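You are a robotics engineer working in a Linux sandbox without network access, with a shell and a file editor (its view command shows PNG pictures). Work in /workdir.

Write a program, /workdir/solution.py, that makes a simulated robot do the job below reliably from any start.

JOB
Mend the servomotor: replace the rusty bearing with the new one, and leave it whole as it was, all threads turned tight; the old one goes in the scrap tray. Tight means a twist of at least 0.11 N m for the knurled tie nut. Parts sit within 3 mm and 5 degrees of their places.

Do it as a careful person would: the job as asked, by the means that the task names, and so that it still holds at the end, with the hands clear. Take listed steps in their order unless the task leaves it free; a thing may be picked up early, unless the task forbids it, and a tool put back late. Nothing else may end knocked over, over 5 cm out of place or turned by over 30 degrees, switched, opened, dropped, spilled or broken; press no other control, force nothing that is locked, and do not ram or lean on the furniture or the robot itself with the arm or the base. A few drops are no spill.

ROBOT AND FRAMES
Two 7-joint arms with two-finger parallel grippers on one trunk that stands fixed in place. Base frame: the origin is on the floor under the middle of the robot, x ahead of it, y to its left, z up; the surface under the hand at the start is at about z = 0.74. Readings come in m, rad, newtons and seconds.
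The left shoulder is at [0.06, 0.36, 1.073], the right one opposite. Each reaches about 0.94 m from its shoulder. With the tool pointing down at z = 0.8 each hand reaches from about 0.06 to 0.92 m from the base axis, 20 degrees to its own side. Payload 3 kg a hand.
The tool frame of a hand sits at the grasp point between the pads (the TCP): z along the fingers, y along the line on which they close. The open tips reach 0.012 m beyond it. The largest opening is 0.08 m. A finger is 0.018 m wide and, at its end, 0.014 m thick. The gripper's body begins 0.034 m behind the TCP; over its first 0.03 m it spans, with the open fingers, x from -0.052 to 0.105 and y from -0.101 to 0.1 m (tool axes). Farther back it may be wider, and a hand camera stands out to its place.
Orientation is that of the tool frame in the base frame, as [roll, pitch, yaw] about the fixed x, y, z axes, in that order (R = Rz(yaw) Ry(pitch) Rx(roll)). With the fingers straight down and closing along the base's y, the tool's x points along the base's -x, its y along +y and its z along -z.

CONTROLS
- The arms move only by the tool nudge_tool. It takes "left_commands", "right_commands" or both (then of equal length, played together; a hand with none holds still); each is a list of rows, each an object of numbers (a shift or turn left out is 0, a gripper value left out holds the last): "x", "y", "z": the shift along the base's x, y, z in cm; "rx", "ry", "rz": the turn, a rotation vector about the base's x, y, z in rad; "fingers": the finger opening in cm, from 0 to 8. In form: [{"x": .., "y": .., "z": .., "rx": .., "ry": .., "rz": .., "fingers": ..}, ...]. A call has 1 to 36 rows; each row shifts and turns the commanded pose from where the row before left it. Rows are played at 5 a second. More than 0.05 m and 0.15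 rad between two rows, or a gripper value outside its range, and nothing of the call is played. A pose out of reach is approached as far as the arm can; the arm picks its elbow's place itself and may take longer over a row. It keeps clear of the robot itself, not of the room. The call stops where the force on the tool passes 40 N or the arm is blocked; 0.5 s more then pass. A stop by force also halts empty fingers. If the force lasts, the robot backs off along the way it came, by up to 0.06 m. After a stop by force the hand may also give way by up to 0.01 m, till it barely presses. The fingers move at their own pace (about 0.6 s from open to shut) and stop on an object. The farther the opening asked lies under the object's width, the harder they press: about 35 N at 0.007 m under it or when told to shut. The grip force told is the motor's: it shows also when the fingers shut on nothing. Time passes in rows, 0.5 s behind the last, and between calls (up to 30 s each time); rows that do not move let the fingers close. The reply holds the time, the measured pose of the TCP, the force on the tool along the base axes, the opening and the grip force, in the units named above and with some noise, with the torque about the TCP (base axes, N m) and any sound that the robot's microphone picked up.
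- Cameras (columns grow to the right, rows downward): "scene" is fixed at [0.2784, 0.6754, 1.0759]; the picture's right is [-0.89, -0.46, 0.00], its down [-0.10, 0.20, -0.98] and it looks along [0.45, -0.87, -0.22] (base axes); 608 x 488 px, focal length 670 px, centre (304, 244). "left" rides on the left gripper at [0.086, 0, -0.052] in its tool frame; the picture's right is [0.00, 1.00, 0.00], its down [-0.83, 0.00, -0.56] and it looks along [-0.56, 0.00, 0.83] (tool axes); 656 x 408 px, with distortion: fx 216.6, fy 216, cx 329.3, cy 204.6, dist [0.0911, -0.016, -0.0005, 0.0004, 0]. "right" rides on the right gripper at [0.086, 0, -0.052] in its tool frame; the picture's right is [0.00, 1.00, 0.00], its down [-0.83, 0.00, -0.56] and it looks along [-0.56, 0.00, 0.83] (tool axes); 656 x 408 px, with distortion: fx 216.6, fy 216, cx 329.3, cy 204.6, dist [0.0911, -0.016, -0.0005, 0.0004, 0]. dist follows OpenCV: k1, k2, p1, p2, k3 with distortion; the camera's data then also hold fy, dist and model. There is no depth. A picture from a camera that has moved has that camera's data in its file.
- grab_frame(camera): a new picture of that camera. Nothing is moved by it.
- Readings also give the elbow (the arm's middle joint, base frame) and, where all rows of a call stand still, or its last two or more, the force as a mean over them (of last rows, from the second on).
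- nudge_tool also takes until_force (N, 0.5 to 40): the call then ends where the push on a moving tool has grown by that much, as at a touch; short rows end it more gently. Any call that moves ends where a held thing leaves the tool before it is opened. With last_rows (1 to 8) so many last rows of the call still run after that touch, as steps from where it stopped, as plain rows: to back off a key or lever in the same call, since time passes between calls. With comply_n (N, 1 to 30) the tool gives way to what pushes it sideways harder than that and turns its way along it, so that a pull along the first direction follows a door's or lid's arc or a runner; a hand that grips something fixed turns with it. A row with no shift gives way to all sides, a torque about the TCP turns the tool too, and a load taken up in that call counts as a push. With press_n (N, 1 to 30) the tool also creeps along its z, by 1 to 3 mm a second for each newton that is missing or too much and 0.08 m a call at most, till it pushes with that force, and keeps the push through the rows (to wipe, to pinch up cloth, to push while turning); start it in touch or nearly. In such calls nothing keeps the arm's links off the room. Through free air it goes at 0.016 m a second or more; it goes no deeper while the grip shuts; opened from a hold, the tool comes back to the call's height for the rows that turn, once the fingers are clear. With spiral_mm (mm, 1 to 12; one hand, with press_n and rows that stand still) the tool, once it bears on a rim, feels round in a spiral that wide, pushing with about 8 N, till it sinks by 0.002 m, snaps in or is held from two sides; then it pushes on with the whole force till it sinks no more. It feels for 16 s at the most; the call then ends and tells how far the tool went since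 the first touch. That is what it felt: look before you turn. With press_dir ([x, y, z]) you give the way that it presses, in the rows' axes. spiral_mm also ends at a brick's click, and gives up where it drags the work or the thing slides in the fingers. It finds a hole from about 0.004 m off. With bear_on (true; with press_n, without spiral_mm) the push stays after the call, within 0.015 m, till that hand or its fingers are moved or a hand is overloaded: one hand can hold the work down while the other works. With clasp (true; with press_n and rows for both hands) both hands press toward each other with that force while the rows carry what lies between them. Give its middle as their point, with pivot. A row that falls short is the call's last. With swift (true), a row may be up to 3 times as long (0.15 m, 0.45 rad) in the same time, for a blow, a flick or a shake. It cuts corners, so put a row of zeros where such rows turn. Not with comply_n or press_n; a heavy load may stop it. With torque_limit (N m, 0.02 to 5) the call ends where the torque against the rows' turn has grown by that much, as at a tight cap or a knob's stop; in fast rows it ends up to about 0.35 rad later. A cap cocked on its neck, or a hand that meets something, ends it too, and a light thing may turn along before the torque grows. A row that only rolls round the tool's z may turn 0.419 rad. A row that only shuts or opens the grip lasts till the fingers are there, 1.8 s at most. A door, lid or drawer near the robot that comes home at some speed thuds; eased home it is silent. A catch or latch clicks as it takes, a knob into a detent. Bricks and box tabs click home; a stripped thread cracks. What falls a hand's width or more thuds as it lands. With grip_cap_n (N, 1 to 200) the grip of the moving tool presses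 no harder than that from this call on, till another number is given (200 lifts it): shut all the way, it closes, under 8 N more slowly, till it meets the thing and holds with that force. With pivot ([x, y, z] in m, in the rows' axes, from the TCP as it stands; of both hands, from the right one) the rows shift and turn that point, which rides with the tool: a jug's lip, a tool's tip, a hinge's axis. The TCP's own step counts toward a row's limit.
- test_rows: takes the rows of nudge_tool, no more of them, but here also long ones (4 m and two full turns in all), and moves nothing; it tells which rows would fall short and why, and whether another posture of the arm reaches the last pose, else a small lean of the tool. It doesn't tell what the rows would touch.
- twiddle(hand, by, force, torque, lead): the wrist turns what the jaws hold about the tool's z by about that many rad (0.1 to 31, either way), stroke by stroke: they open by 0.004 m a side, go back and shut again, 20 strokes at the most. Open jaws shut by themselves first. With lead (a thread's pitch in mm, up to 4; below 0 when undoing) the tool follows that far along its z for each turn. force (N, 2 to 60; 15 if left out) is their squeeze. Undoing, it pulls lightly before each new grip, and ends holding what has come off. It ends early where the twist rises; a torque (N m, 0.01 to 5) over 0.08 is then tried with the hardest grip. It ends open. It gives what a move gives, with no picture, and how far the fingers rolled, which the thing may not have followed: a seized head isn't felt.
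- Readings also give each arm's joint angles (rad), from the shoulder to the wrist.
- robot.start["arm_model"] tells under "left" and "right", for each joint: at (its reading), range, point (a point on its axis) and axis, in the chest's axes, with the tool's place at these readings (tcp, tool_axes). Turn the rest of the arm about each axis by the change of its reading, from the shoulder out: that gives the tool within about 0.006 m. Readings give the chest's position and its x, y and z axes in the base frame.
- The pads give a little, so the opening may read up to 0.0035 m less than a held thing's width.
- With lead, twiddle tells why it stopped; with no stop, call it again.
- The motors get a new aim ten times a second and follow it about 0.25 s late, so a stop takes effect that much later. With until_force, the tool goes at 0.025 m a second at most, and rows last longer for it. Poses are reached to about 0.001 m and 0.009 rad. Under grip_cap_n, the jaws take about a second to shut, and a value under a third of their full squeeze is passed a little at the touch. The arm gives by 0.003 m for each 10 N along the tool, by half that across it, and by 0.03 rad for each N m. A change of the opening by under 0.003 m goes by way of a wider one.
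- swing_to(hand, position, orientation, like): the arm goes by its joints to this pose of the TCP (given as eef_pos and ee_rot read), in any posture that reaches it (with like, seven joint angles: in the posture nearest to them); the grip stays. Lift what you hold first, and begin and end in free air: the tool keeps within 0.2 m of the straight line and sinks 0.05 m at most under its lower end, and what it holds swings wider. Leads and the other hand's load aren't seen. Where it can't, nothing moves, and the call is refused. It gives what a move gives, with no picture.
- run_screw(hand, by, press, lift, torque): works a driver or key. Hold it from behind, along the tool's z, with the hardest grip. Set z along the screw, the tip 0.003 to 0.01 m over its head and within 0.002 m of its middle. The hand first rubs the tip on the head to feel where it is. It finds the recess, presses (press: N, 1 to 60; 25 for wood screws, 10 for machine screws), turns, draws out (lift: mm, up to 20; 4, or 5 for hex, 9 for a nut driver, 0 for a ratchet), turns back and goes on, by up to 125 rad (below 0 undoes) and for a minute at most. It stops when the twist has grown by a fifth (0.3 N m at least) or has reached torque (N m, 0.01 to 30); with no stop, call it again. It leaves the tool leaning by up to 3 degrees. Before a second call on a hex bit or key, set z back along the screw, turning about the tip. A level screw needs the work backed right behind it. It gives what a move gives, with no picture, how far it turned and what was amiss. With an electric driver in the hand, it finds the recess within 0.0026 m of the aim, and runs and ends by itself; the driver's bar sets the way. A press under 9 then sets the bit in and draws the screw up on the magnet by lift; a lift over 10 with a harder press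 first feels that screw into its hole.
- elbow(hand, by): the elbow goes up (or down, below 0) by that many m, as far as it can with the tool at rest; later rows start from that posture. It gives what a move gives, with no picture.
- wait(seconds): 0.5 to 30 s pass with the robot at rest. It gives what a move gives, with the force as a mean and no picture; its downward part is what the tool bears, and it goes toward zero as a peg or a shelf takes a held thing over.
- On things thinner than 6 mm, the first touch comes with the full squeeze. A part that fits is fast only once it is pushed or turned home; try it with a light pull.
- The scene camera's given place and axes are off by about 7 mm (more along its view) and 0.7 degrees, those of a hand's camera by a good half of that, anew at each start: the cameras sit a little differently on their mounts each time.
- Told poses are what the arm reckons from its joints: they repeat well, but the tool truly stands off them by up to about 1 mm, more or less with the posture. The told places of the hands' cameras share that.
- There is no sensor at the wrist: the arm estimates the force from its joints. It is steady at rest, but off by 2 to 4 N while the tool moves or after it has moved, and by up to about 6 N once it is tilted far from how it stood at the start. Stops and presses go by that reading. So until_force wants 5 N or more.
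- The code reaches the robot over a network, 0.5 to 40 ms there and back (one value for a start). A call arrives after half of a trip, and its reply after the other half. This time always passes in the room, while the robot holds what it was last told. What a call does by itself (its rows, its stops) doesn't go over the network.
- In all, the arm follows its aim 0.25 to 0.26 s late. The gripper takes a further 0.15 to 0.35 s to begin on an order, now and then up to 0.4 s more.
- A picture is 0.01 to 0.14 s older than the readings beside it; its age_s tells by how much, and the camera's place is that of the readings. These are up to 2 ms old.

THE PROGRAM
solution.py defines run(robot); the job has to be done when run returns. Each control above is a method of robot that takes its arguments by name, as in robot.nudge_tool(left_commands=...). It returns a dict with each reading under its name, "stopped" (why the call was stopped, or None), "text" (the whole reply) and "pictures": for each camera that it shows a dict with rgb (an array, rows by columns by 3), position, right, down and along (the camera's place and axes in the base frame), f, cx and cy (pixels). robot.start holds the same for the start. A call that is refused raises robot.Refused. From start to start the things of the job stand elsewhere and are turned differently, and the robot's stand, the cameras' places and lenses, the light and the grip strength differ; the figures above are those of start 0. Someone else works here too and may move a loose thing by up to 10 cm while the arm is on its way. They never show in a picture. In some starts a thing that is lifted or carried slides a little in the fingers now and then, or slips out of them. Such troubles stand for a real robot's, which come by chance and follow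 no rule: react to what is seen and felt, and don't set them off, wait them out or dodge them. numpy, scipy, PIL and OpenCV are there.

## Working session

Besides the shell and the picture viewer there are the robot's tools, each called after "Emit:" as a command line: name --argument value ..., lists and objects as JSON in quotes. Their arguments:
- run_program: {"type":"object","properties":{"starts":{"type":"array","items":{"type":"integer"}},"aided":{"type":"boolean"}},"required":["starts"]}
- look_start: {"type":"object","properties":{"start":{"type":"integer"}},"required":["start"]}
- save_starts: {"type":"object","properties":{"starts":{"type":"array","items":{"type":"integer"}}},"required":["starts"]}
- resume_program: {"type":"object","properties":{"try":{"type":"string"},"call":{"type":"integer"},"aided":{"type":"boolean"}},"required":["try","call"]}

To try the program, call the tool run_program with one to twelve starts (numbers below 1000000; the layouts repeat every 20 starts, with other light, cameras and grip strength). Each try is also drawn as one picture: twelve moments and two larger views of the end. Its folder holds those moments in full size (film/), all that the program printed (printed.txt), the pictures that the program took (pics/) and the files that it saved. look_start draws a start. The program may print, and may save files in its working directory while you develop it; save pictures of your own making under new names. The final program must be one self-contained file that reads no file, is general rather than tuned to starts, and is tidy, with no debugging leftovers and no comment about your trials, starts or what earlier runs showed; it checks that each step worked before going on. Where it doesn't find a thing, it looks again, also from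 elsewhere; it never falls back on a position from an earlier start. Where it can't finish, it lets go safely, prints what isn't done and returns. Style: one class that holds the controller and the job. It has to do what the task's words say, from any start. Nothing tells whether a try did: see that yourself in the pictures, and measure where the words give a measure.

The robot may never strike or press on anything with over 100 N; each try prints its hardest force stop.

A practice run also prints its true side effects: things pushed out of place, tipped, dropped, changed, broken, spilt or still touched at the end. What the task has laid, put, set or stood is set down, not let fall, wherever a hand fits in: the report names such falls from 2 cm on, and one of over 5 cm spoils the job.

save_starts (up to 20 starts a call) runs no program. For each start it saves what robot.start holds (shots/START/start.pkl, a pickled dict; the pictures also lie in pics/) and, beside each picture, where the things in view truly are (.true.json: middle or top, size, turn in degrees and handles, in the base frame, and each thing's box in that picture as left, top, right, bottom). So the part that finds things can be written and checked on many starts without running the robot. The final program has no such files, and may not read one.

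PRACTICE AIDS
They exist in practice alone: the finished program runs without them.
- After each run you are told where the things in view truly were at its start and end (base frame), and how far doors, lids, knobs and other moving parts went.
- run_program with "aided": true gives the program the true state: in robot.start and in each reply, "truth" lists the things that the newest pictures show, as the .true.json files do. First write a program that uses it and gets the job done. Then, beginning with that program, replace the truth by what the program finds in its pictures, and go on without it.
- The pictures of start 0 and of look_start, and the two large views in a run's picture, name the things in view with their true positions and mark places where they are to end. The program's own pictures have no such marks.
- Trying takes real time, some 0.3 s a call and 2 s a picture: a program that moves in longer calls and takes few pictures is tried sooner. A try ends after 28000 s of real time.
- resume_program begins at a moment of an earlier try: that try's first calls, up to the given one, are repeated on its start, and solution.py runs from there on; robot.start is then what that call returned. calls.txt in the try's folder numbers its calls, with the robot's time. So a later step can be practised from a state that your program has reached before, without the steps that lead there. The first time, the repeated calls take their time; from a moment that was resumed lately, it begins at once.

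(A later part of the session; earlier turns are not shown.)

View /workdir/runs/031_start156005/film.png

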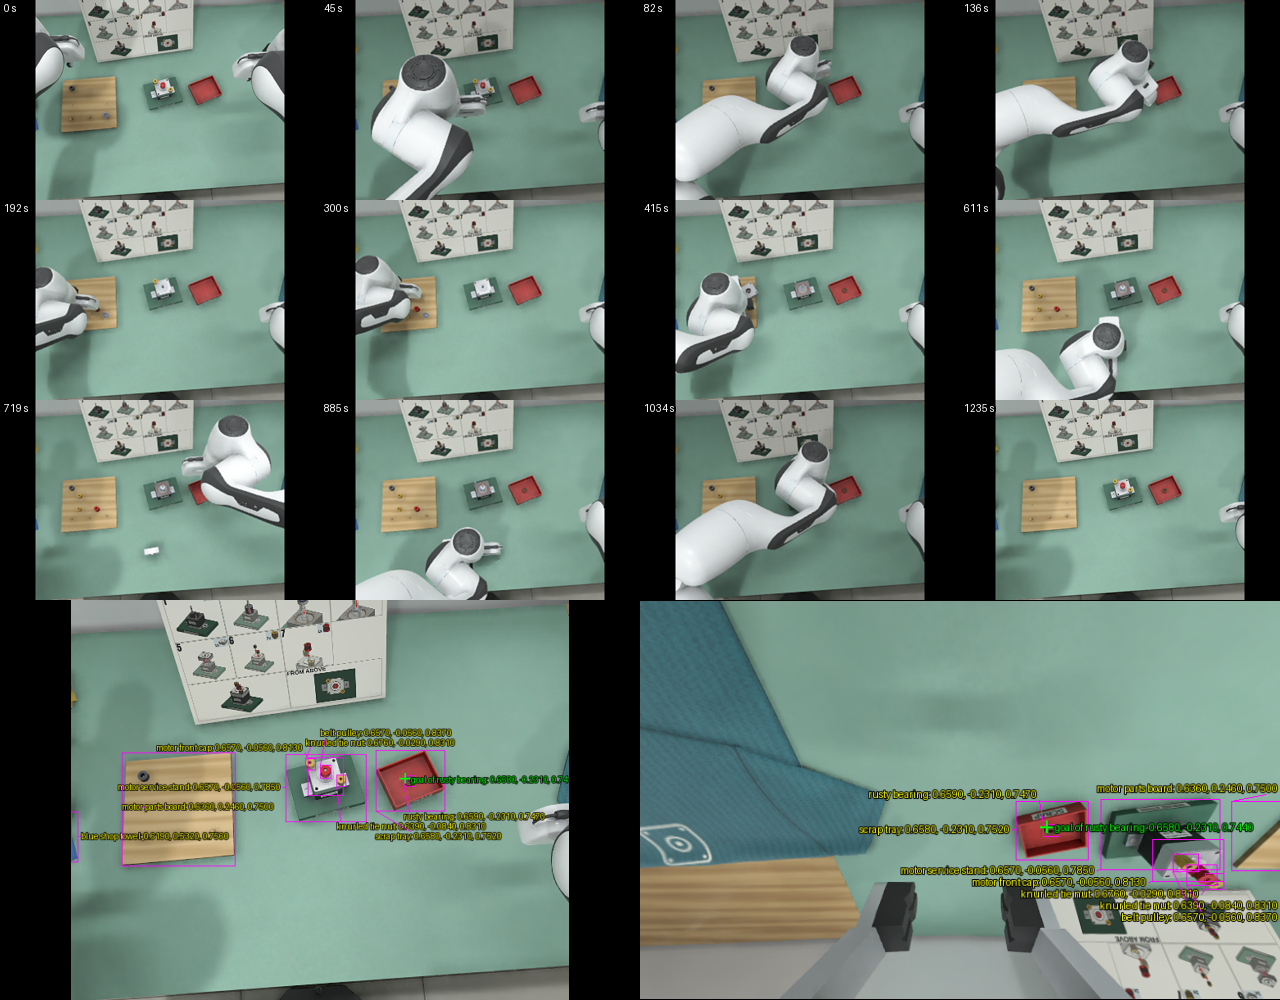

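View /workdir/runs/031_start301968/film.png

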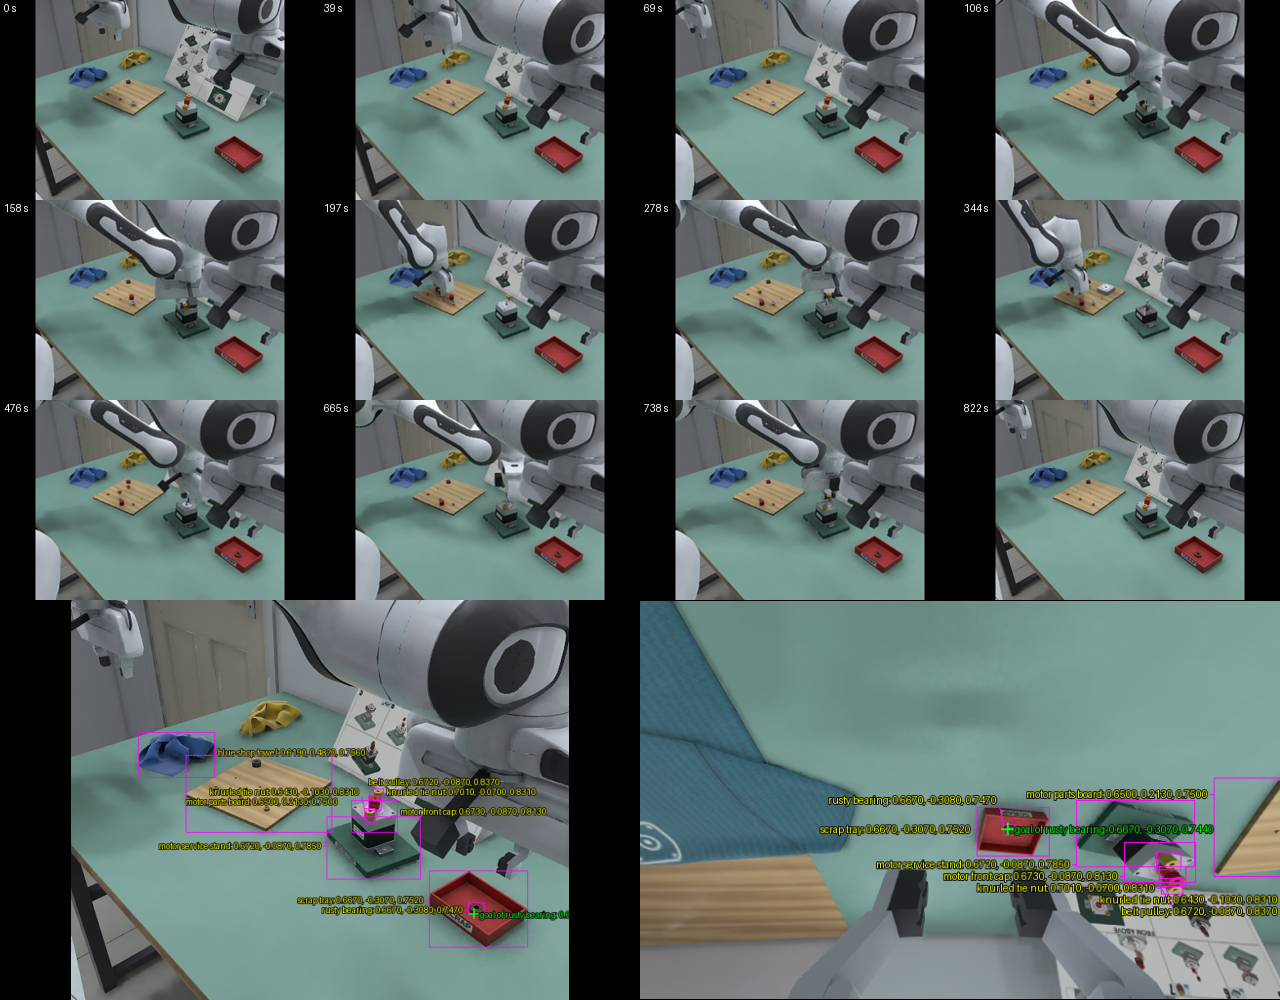

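Emit:
run_program --starts '[500012,531033,562054,593075,624096,655117,686138,717159,748165,779181]'

```text
start 500012: the program ran to its end; ended at 768 s after 493 calls; force stops 0; side effects: none; picture: runs/032_start500012/film.png
truly, at the start (base frame, m): motor service stand middle [0.616, -0.015, 0.785], turned -104.0 degrees; new bearing middle [0.616, 0.207, 0.758], turned -70.0 degrees; motor front cap middle [0.616, -0.015, 0.813], turned -104.0 degrees; knurled tie nut middle [0.644, 0.002, 0.831], turned -104.0 degrees; knurled tie nut middle [0.587, -0.032, 0.831], turned -104.0 degrees; belt pulley middle [0.616, -0.015, 0.837], turned -104.0 degrees; scrap tray top [0.676, -0.264, 0.744], turned -67.0 degrees; motor parts board middle [0.649, 0.293, 0.75], turned -70.0 degrees; scrap tray middle [0.676, -0.264, 0.752], turned -67.0 degrees
truly, at the end (base frame, m): motor service stand middle [0.615, -0.015, 0.785], turned -104.0 degrees; motor rotor middle [0.615, -0.014, 0.801], turned -104.0 degrees; motor front cap middle [0.615, -0.014, 0.813], turned -104.0 degrees; knurled tie nut middle [0.644, 0.002, 0.831], turned 160.0 degrees; knurled tie nut middle [0.587, -0.032, 0.831], turned 160.0 degrees; belt pulley middle [0.615, -0.014, 0.837], turned -54.0 degrees; rusty bearing middle [0.676, -0.264, 0.747], turned -101.0 degrees; scrap tray top [0.676, -0.264, 0.744], turned -67.0 degrees; blue shop towel middle [0.619, 0.532, 0.756], its own corners [[0.639, 0.519, 0.741], [0.676, 0.584, 0.756], [0.671, 0.575, 0.763], [0.545, 0.446, 0.741]], 27% lying open; motor parts board middle [0.649, 0.293, 0.75], turned -70.0 degrees; scrap tray middle [0.676, -0.264, 0.752], turned -67.0 degrees
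The servomotor is mended.

start 531033: the program ran to its end; ended at 804 s after 501 calls; force stops 0; side effects: none; picture: runs/032_start531033/film.png
truly, at the start (base frame, m): motor service stand middle [0.572, -0.114, 0.785], turned -58.0 degrees; new bearing middle [0.649, 0.115, 0.758], turned -85.0 degrees; motor front cap middle [0.572, -0.114, 0.813], turned -58.0 degrees; knurled tie nut middle [0.579, -0.081, 0.831], turned -58.0 degrees; knurled tie nut middle [0.564, -0.146, 0.831], turned -58.0 degrees; belt pulley middle [0.572, -0.114, 0.837], turned -58.0 degrees; scrap tray top [0.787, -0.112, 0.744], turned 175.0 degrees; motor parts board middle [0.703, 0.19, 0.75], turned -85.0 degrees; blue shop towel middle [0.669, 0.432, 0.756], its own corners [[0.689, 0.419, 0.741], [0.726, 0.484, 0.756], [0.721, 0.475, 0.763], [0.595, 0.346, 0.741]], 27% lying open
truly, at the end (base frame, m): motor service stand middle [0.572, -0.114, 0.785], turned -58.0 degrees; motor rotor middle [0.572, -0.114, 0.801], turned -58.0 degrees; motor front cap middle [0.572, -0.114, 0.813], turned -58.0 degrees; knurled tie nut middle [0.579, -0.082, 0.831], turned -91.0 degrees; knurled tie nut middle [0.564, -0.146, 0.831], turned -98.0 degrees; belt pulley middle [0.572, -0.114, 0.837], turned 64.0 degrees; rusty bearing middle [0.789, -0.112, 0.747], turned -43.0 degrees; scrap tray top [0.788, -0.112, 0.744], turned 175.0 degrees; motor parts board middle [0.703, 0.19, 0.75], turned -85.0 degrees
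The servomotor is mended.

start 562054: the program ran to its end; ended at 762 s after 498 calls; force stops 1, the hardest at 40 N; side effects: none; picture: runs/032_start562054/film.png
truly, at the start (base frame, m): motor service stand middle [0.578, 0.083, 0.785], turned -113.0 degrees; new bearing middle [0.62, 0.239, 0.758], turned -79.0 degrees; motor front cap middle [0.578, 0.083, 0.813], turned -113.0 degrees; knurled tie nut middle [0.609, 0.095, 0.831], turned -113.0 degrees; knurled tie nut middle [0.547, 0.07, 0.831], turned -113.0 degrees; belt pulley middle [0.578, 0.083, 0.837], turned -113.0 degrees; scrap tray top [0.665, -0.211, 0.744], turned -69.0 degrees; scrap tray middle [0.665, -0.211, 0.752], turned -69.0 degrees; motor parts board middle [0.666, 0.319, 0.75], turned -79.0 degrees; blue shop towel middle [0.619, 0.582, 0.756], its own corners [[0.639, 0.569, 0.741], [0.676, 0.634, 0.756], [0.671, 0.625, 0.763], [0.545, 0.496, 0.741]], 27% lying open; servomotor leaflet middle [0.943, 0.044, 0.873], turned -93.0 degrees
truly, at the end (base frame, m): motor service stand middle [0.577, 0.083, 0.785], turned -113.0 degrees; motor rotor middle [0.577, 0.083, 0.801], turned -113.0 degrees; motor front cap middle [0.577, 0.083, 0.813], turned -113.0 degrees; knurled tie nut middle [0.608, 0.095, 0.831], turned 154.0 degrees; knurled tie nut middle [0.546, 0.071, 0.831], turned 162.0 degrees; belt pulley middle [0.577, 0.083, 0.837], turned -100.0 degrees; rusty bearing middle [0.665, -0.21, 0.747], turned -113.0 degrees; scrap tray top [0.665, -0.21, 0.744], turned -69.0 degrees; motor parts board middle [0.666, 0.319, 0.75], turned -79.0 degrees; scrap tray middle [0.665, -0.21, 0.752], turned -69.0 degrees
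The servomotor is mended.

start 593075: the program ran to its end; ended at 771 s after 495 calls; force stops 0; side effects: none; picture: runs/032_start593075/film.png
truly, at the start (base frame, m): motor service stand middle [0.655, -0.021, 0.785], turned -77.0 degrees; new bearing middle [0.597, 0.243, 0.758], turned -87.0 degrees; motor front cap middle [0.655, -0.021, 0.813], turned -77.0 degrees; knurled tie nut middle [0.673, 0.007, 0.831], turned -77.0 degrees; knurled tie nut middle [0.637, -0.049, 0.831], turned -77.0 degrees; belt pulley middle [0.655, -0.021, 0.837], turned -77.0 degrees; scrap tray top [0.653, -0.202, 0.744], turned -87.0 degrees; motor parts board middle [0.653, 0.317, 0.75], turned -87.0 degrees; scrap tray middle [0.653, -0.202, 0.752], turned -87.0 degrees; servomotor leaflet middle [0.934, 0.093, 0.873], turned -83.0 degrees
truly, at the end (base frame, m): motor service stand middle [0.654, -0.021, 0.785], turned -77.0 degrees; motor rotor middle [0.654, -0.021, 0.801], turned -78.0 degrees; motor front cap middle [0.653, -0.021, 0.813], turned -77.0 degrees; knurled tie nut middle [0.672, 0.007, 0.831], turned -148.0 degrees; knurled tie nut middle [0.636, -0.049, 0.831], turned -147.0 degrees; belt pulley middle [0.654, -0.021, 0.837], turned -54.0 degrees; rusty bearing middle [0.647, -0.202, 0.747], turned -75.0 degrees; scrap tray top [0.653, -0.202, 0.744], turned -87.0 degrees; motor parts board middle [0.653, 0.317, 0.75], turned -87.0 degrees; scrap tray middle [0.653, -0.202, 0.752], turned -87.0 degrees
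The servomotor is mended.

start 624096: the program ran to its end; ended at 772 s after 495 calls; force stops 0; side effects: none; picture: runs/032_start624096/film.png
truly, at the start (base frame, m): motor service stand middle [0.617, -0.052, 0.785], turned -94.0 degrees; new bearing middle [0.522, 0.118, 0.758], turned -97.0 degrees; motor front cap middle [0.617, -0.052, 0.813], turned -94.0 degrees; knurled tie nut middle [0.642, -0.03, 0.831], turned -94.0 degrees; knurled tie nut middle [0.592, -0.074, 0.831], turned -94.0 degrees; belt pulley middle [0.617, -0.052, 0.837], turned -94.0 degrees; scrap tray top [0.671, -0.227, 0.744], turned -172.0 degrees; scrap tray middle [0.671, -0.227, 0.752], turned -172.0 degrees; motor parts board middle [0.591, 0.18, 0.75], turned -97.0 degrees; blue shop towel middle [0.568, 0.432, 0.756], its own corners [[0.589, 0.42, 0.741], [0.626, 0.485, 0.756], [0.621, 0.475, 0.763], [0.495, 0.346, 0.741]], 27% lying open; servomotor leaflet middle [0.859, -0.068, 0.873], turned -91.0 degrees; yellow duster middle [0.838, 0.443, 0.754], its own corners [[0.74, 0.375, 0.754], [0.746, 0.445, 0.745], [0.947, 0.479, 0.741], [0.85, 0.378, 0.742]], 34% lying open
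truly, at the end (base frame, m): motor service stand middle [0.617, -0.052, 0.785], turned -94.0 degrees; motor rotor middle [0.617, -0.052, 0.801], turned -94.0 degrees; motor front cap middle [0.617, -0.052, 0.813], turned -93.0 degrees; knurled tie nut middle [0.642, -0.03, 0.831], turned -174.0 degrees; knurled tie nut middle [0.592, -0.074, 0.831], turned -170.0 degrees; belt pulley middle [0.617, -0.052, 0.837], turned -80.0 degrees; rusty bearing middle [0.671, -0.228, 0.747], turned -46.0 degrees; scrap tray top [0.672, -0.227, 0.744], turned -172.0 degrees; motor parts board middle [0.591, 0.18, 0.75], turned -97.0 degrees; scrap tray middle [0.672, -0.227, 0.752], turned -172.0 degrees; yellow duster middle [0.838, 0.443, 0.754], its own corners [[0.74, 0.375, 0.754], [0.746, 0.445, 0.745], [0.947, 0.479, 0.741], [0.85, 0.378, 0.742]], 34% lying open
The servomotor is mended.

start 655117: the program ran to its end; ended at 760 s after 494 calls; force stops 0; side effects: none; picture: runs/032_start655117/film.png
truly, at the start (base frame, m): motor service stand middle [0.537, 0.103, 0.785], turned -74.0 degrees; new bearing middle [0.568, 0.27, 0.758], turned -84.0 degrees; motor front cap middle [0.537, 0.103, 0.813], turned -74.0 degrees; knurled tie nut middle [0.553, 0.132, 0.831], turned -74.0 degrees; knurled tie nut middle [0.52, 0.074, 0.831], turned -74.0 degrees; belt pulley middle [0.537, 0.103, 0.837], turned -74.0 degrees; scrap tray top [0.624, -0.182, 0.744], turned -108.0 degrees; scrap tray middle [0.624, -0.182, 0.752], turned -108.0 degrees; motor parts board middle [0.62, 0.346, 0.75], turned -84.0 degrees; blue shop towel middle [0.568, 0.582, 0.756], its own corners [[0.589, 0.57, 0.741], [0.626, 0.635, 0.756], [0.621, 0.625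, 0.763], [0.495, 0.496, 0.741]], 27% lying open
truly, at the end (base frame, m): motor service stand middle [0.537, 0.103, 0.785], turned -74.0 degrees; motor rotor middle [0.537, 0.103, 0.801], turned -74.0 degrees; motor front cap middle [0.538, 0.103, 0.813], turned -74.0 degrees; knurled tie nut middle [0.553, 0.132, 0.831], turned -162.0 degrees; knurled tie nut middle [0.521, 0.074, 0.831], turned -141.0 degrees; belt pulley middle [0.537, 0.103, 0.837], turned -48.0 degrees; rusty bearing middle [0.624, -0.182, 0.747], turned -72.0 degrees; scrap tray top [0.624, -0.182, 0.744], turned -108.0 degrees; motor parts board middle [0.62, 0.346, 0.75], turned -84.0 degrees; scrap tray middle [0.624, -0.182, 0.752], turned -108.0 degrees
The servomotor is mended.

start 686138: the program ran to its end; ended at 815 s after 528 calls; force stops 0; side effects: none; picture: runs/032_start686138/film.png
truly, at the start (base frame, m): motor service stand middle [0.54, -0.081, 0.785], turned -151.0 degrees; new bearing middle [0.51, 0.199, 0.758], turned -112.0 degrees; motor front cap middle [0.54, -0.081, 0.813], turned -151.0 degrees; knurled tie nut middle [0.572, -0.09, 0.831], turned -151.0 degrees; knurled tie nut middle [0.508, -0.072, 0.831], turned -151.0 degrees; belt pulley middle [0.54, -0.081, 0.837], turned -151.0 degrees; scrap tray top [0.624, -0.309, 0.744], turned -95.0 degrees; scrap tray middle [0.624, -0.309, 0.752], turned -95.0 degrees; motor parts board middle [0.591, 0.242, 0.75], turned -112.0 degrees; servomotor leaflet middle [0.875, -0.053, 0.873], turned -85.0 degrees; blue shop towel middle [0.568, 0.482, 0.756], its own corners [[0.589, 0.47, 0.741], [0.626, 0.535, 0.756], [0.621, 0.525, 0.763], [0.495, 0.396, 0.741]], 27% lying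 open
truly, at the end (base frame, m): motor service stand middle [0.54, -0.082, 0.785], turned -151.0 degrees; motor rotor middle [0.539, -0.082, 0.801], turned -151.0 degrees; motor front cap middle [0.539, -0.081, 0.813], turned -151.0 degrees; knurled tie nut middle [0.572, -0.091, 0.831], turned 123.0 degrees; knurled tie nut middle [0.508, -0.073, 0.831], turned 127.0 degrees; belt pulley middle [0.539, -0.082, 0.837], turned -137.0 degrees; rusty bearing middle [0.624, -0.308, 0.747], turned -145.0 degrees; scrap tray top [0.624, -0.308, 0.744], turned -95.0 degrees; blue shop towel middle [0.568, 0.482, 0.756], its own corners [[0.589, 0.47, 0.741], [0.626, 0.535, 0.756], [0.621, 0.525, 0.763], [0.495, 0.396, 0.741]], 27% lying open; scrap tray middle [0.624, -0.308, 0.752], turned -95.0 degrees; motor parts board middle [0.591, 0.242, 0.75], turned -112.0 degrees
something is in the way of the cap at 315 s
The servomotor is mended.

start 717159: the program ran to its end; ended at 759 s after 493 calls; force stops 0; side effects: none; picture: runs/032_start717159/film.png
truly, at the start (base frame, m): motor service stand middle [0.487, 0.087, 0.785], turned -63.0 degrees; new bearing middle [0.55, 0.262, 0.758], turned -86.0 degrees; motor front cap middle [0.487, 0.087, 0.813], turned -63.0 degrees; knurled tie nut middle [0.497, 0.119, 0.831], turned -63.0 degrees; knurled tie nut middle [0.476, 0.056, 0.831], turned -63.0 degrees; belt pulley middle [0.487, 0.087, 0.837], turned -63.0 degrees; scrap tray top [0.603, -0.209, 0.744], turned -67.0 degrees; scrap tray middle [0.603, -0.209, 0.752], turned -67.0 degrees; motor parts board middle [0.605, 0.336, 0.75], turned -86.0 degrees; blue shop towel middle [0.568, 0.582, 0.756], its own corners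 [[0.589, 0.57, 0.741], [0.626, 0.635, 0.756], [0.621, 0.625, 0.763], [0.495, 0.496, 0.741]], 27% lying open; servomotor leaflet middle [0.875, 0.075, 0.873], turned -101.0 degrees
truly, at the end (base frame, m): motor service stand middle [0.486, 0.088, 0.785], turned -64.0 degrees; motor rotor middle [0.486, 0.088, 0.801], turned -64.0 degrees; motor front cap middle [0.486, 0.088, 0.813], turned -64.0 degrees; knurled tie nut middle [0.497, 0.119, 0.831], turned -114.0 degrees; knurled tie nut middle [0.475, 0.056, 0.831], turned -123.0 degrees; belt pulley middle [0.486, 0.088, 0.837], turned -39.0 degrees; rusty bearing middle [0.603, -0.209, 0.747], turned -71.0 degrees; scrap tray top [0.603, -0.209, 0.744], turned -67.0 degrees; motor parts board middle [0.605, 0.336, 0.75], turned -86.0 degrees; blue shop towel middle [0.568, 0.582, 0.756], its own corners [[0.589, 0.57, 0.741], [0.626, 0.635, 0.756], [0.621, 0.625, 0.763], [0.495, 0.496, 0.741]], 27% lying open; scrap tray middle [0.603, -0.209, 0.752], turned -67.0 degrees
The servomotor is mended.

start 748165: the program ran to its end; ended at 772 s after 498 calls; force stops 0; side effects: none; picture: runs/032_start748165/film.png
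truly, at the start (base frame, m): motor service stand middle [0.658, -0.057, 0.785], turned -79.0 degrees; new bearing middle [0.577, 0.175, 0.758], turned -89.0 degrees; motor front cap middle [0.658, -0.057, 0.813], turned -79.0 degrees; knurled tie nut middle [0.676, -0.029, 0.831], turned -79.0 degrees; knurled tie nut middle [0.639, -0.084, 0.831], turned -79.0 degrees; belt pulley middle [0.658, -0.057, 0.837], turned -79.0 degrees; scrap tray top [0.658, -0.231, 0.744], turned -72.0 degrees; scrap tray middle [0.658, -0.231, 0.752], turned -72.0 degrees; motor parts board middle [0.636, 0.246, 0.75], turned -89.0 degrees; servomotor leaflet middle [0.935, 0.014, 0.873], turned -85.0 degrees
truly, at the end (base frame, m): motor service stand middle [0.658, -0.057, 0.785], turned -78.0 degrees; motor rotor middle [0.657, -0.057, 0.801], turned -78.0 degrees; motor front cap middle [0.657, -0.056, 0.813], turned -78.0 degrees; knurled tie nut middle [0.676, -0.029, 0.831], turned -152.0 degrees; knurled tie nut middle [0.639, -0.084, 0.831], turned -147.0 degrees; belt pulley middle [0.657, -0.057, 0.837], turned -59.0 degrees; rusty bearing middle [0.658, -0.23, 0.747], turned -78.0 degrees; scrap tray top [0.658, -0.231, 0.744], turned -72.0 degrees; blue shop towel middle [0.618, 0.532, 0.756], its own corners [[0.639, 0.52, 0.741], [0.676, 0.585, 0.756], [0.671, 0.575, 0.763], [0.545, 0.446, 0.741]], 27% lying open; motor parts board middle [0.636, 0.246, 0.75], turned -89.0 degrees; scrap tray middle [0.658, -0.231, 0.752], turned -72.0 degrees
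The servomotor is mended.

start 779181: the program ran to its end; ended at 775 s after 499 calls; force stops 0; side effects: none; picture: runs/032_start779181/film.png
truly, at the start (base frame, m): motor service stand middle [0.57, -0.133, 0.785], turned -135.0 degrees; new bearing middle [0.53, 0.121, 0.758], turned -97.0 degrees; motor front cap middle [0.57, -0.133, 0.813], turned -135.0 degrees; knurled tie nut middle [0.603, -0.134, 0.831], turned -135.0 degrees; knurled tie nut middle [0.537, -0.133, 0.831], turned -135.0 degrees; belt pulley middle [0.57, -0.133, 0.837], turned -135.0 degrees; scrap tray top [0.63, -0.347, 0.744], turned -88.0 degrees; scrap tray middle [0.63, -0.347, 0.752], turned -88.0 degrees; motor parts board middle [0.598, 0.183, 0.75], turned -97.0 degrees; blue shop towel middle [0.568, 0.432, 0.756], its own corners [[0.589, 0.42, 0.741], [0.626, 0.485, 0.756], [0.621, 0.475, 0.763], [0.495, 0.346, 0.741]], 27% lying open; servomotor leaflet middle [0.89, -0.102, 0.873], turned -94.0 degrees
truly, at the end (base frame, m): motor service stand middle [0.57, -0.133, 0.785], turned -135.0 degrees; motor rotor middle [0.57, -0.133, 0.801], turned -136.0 degrees; motor front cap middle [0.57, -0.132, 0.813], turned -135.0 degrees; knurled tie nut middle [0.603, -0.133, 0.831], turned 136.0 degrees; knurled tie nut middle [0.537, -0.133, 0.831], turned 131.0 degrees; belt pulley middle [0.57, -0.133, 0.837], turned -139.0 degrees; rusty bearing middle [0.631, -0.347, 0.747], turned -135.0 degrees; scrap tray top [0.63, -0.347, 0.744], turned -88.0 degrees; blue shop towel middle [0.568, 0.432, 0.756], its own corners [[0.589, 0.42, 0.741], [0.626, 0.485, 0.756], [0.621, 0.475, 0.763], [0.495, 0.346, 0.741]], 27% lying open; scrap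 tray middle [0.63, -0.347, 0.752], turned -88.0 degrees; motor parts board middle [0.598, 0.183, 0.75], turned -97.0 degrees; yellow duster middle [0.838, 0.443, 0.754], its own corners [[0.74, 0.375, 0.754], [0.746, 0.445, 0.745], [0.947, 0.479, 0.741], [0.85, 0.378, 0.742]], 34% lying open
The servomotor is mended.
```

```bash
cd /workdir; ls runs/032_start562054; grep -n -i -E "stop|force" runs/032_start562054/calls.txt | grep -v until_force | head -20; echo; head -5 runs/032_start562054/calls.txt | cut -c1-300
```

```text
calls.txt
film
film.png
pics
printed.txt
solution.py

1 2.1 s nudge_tool
2 3.2 s nudge_tool
3 5.3 s nudge_tool
4 6.5 s nudge_tool
5 6.5 s grab_frame
```

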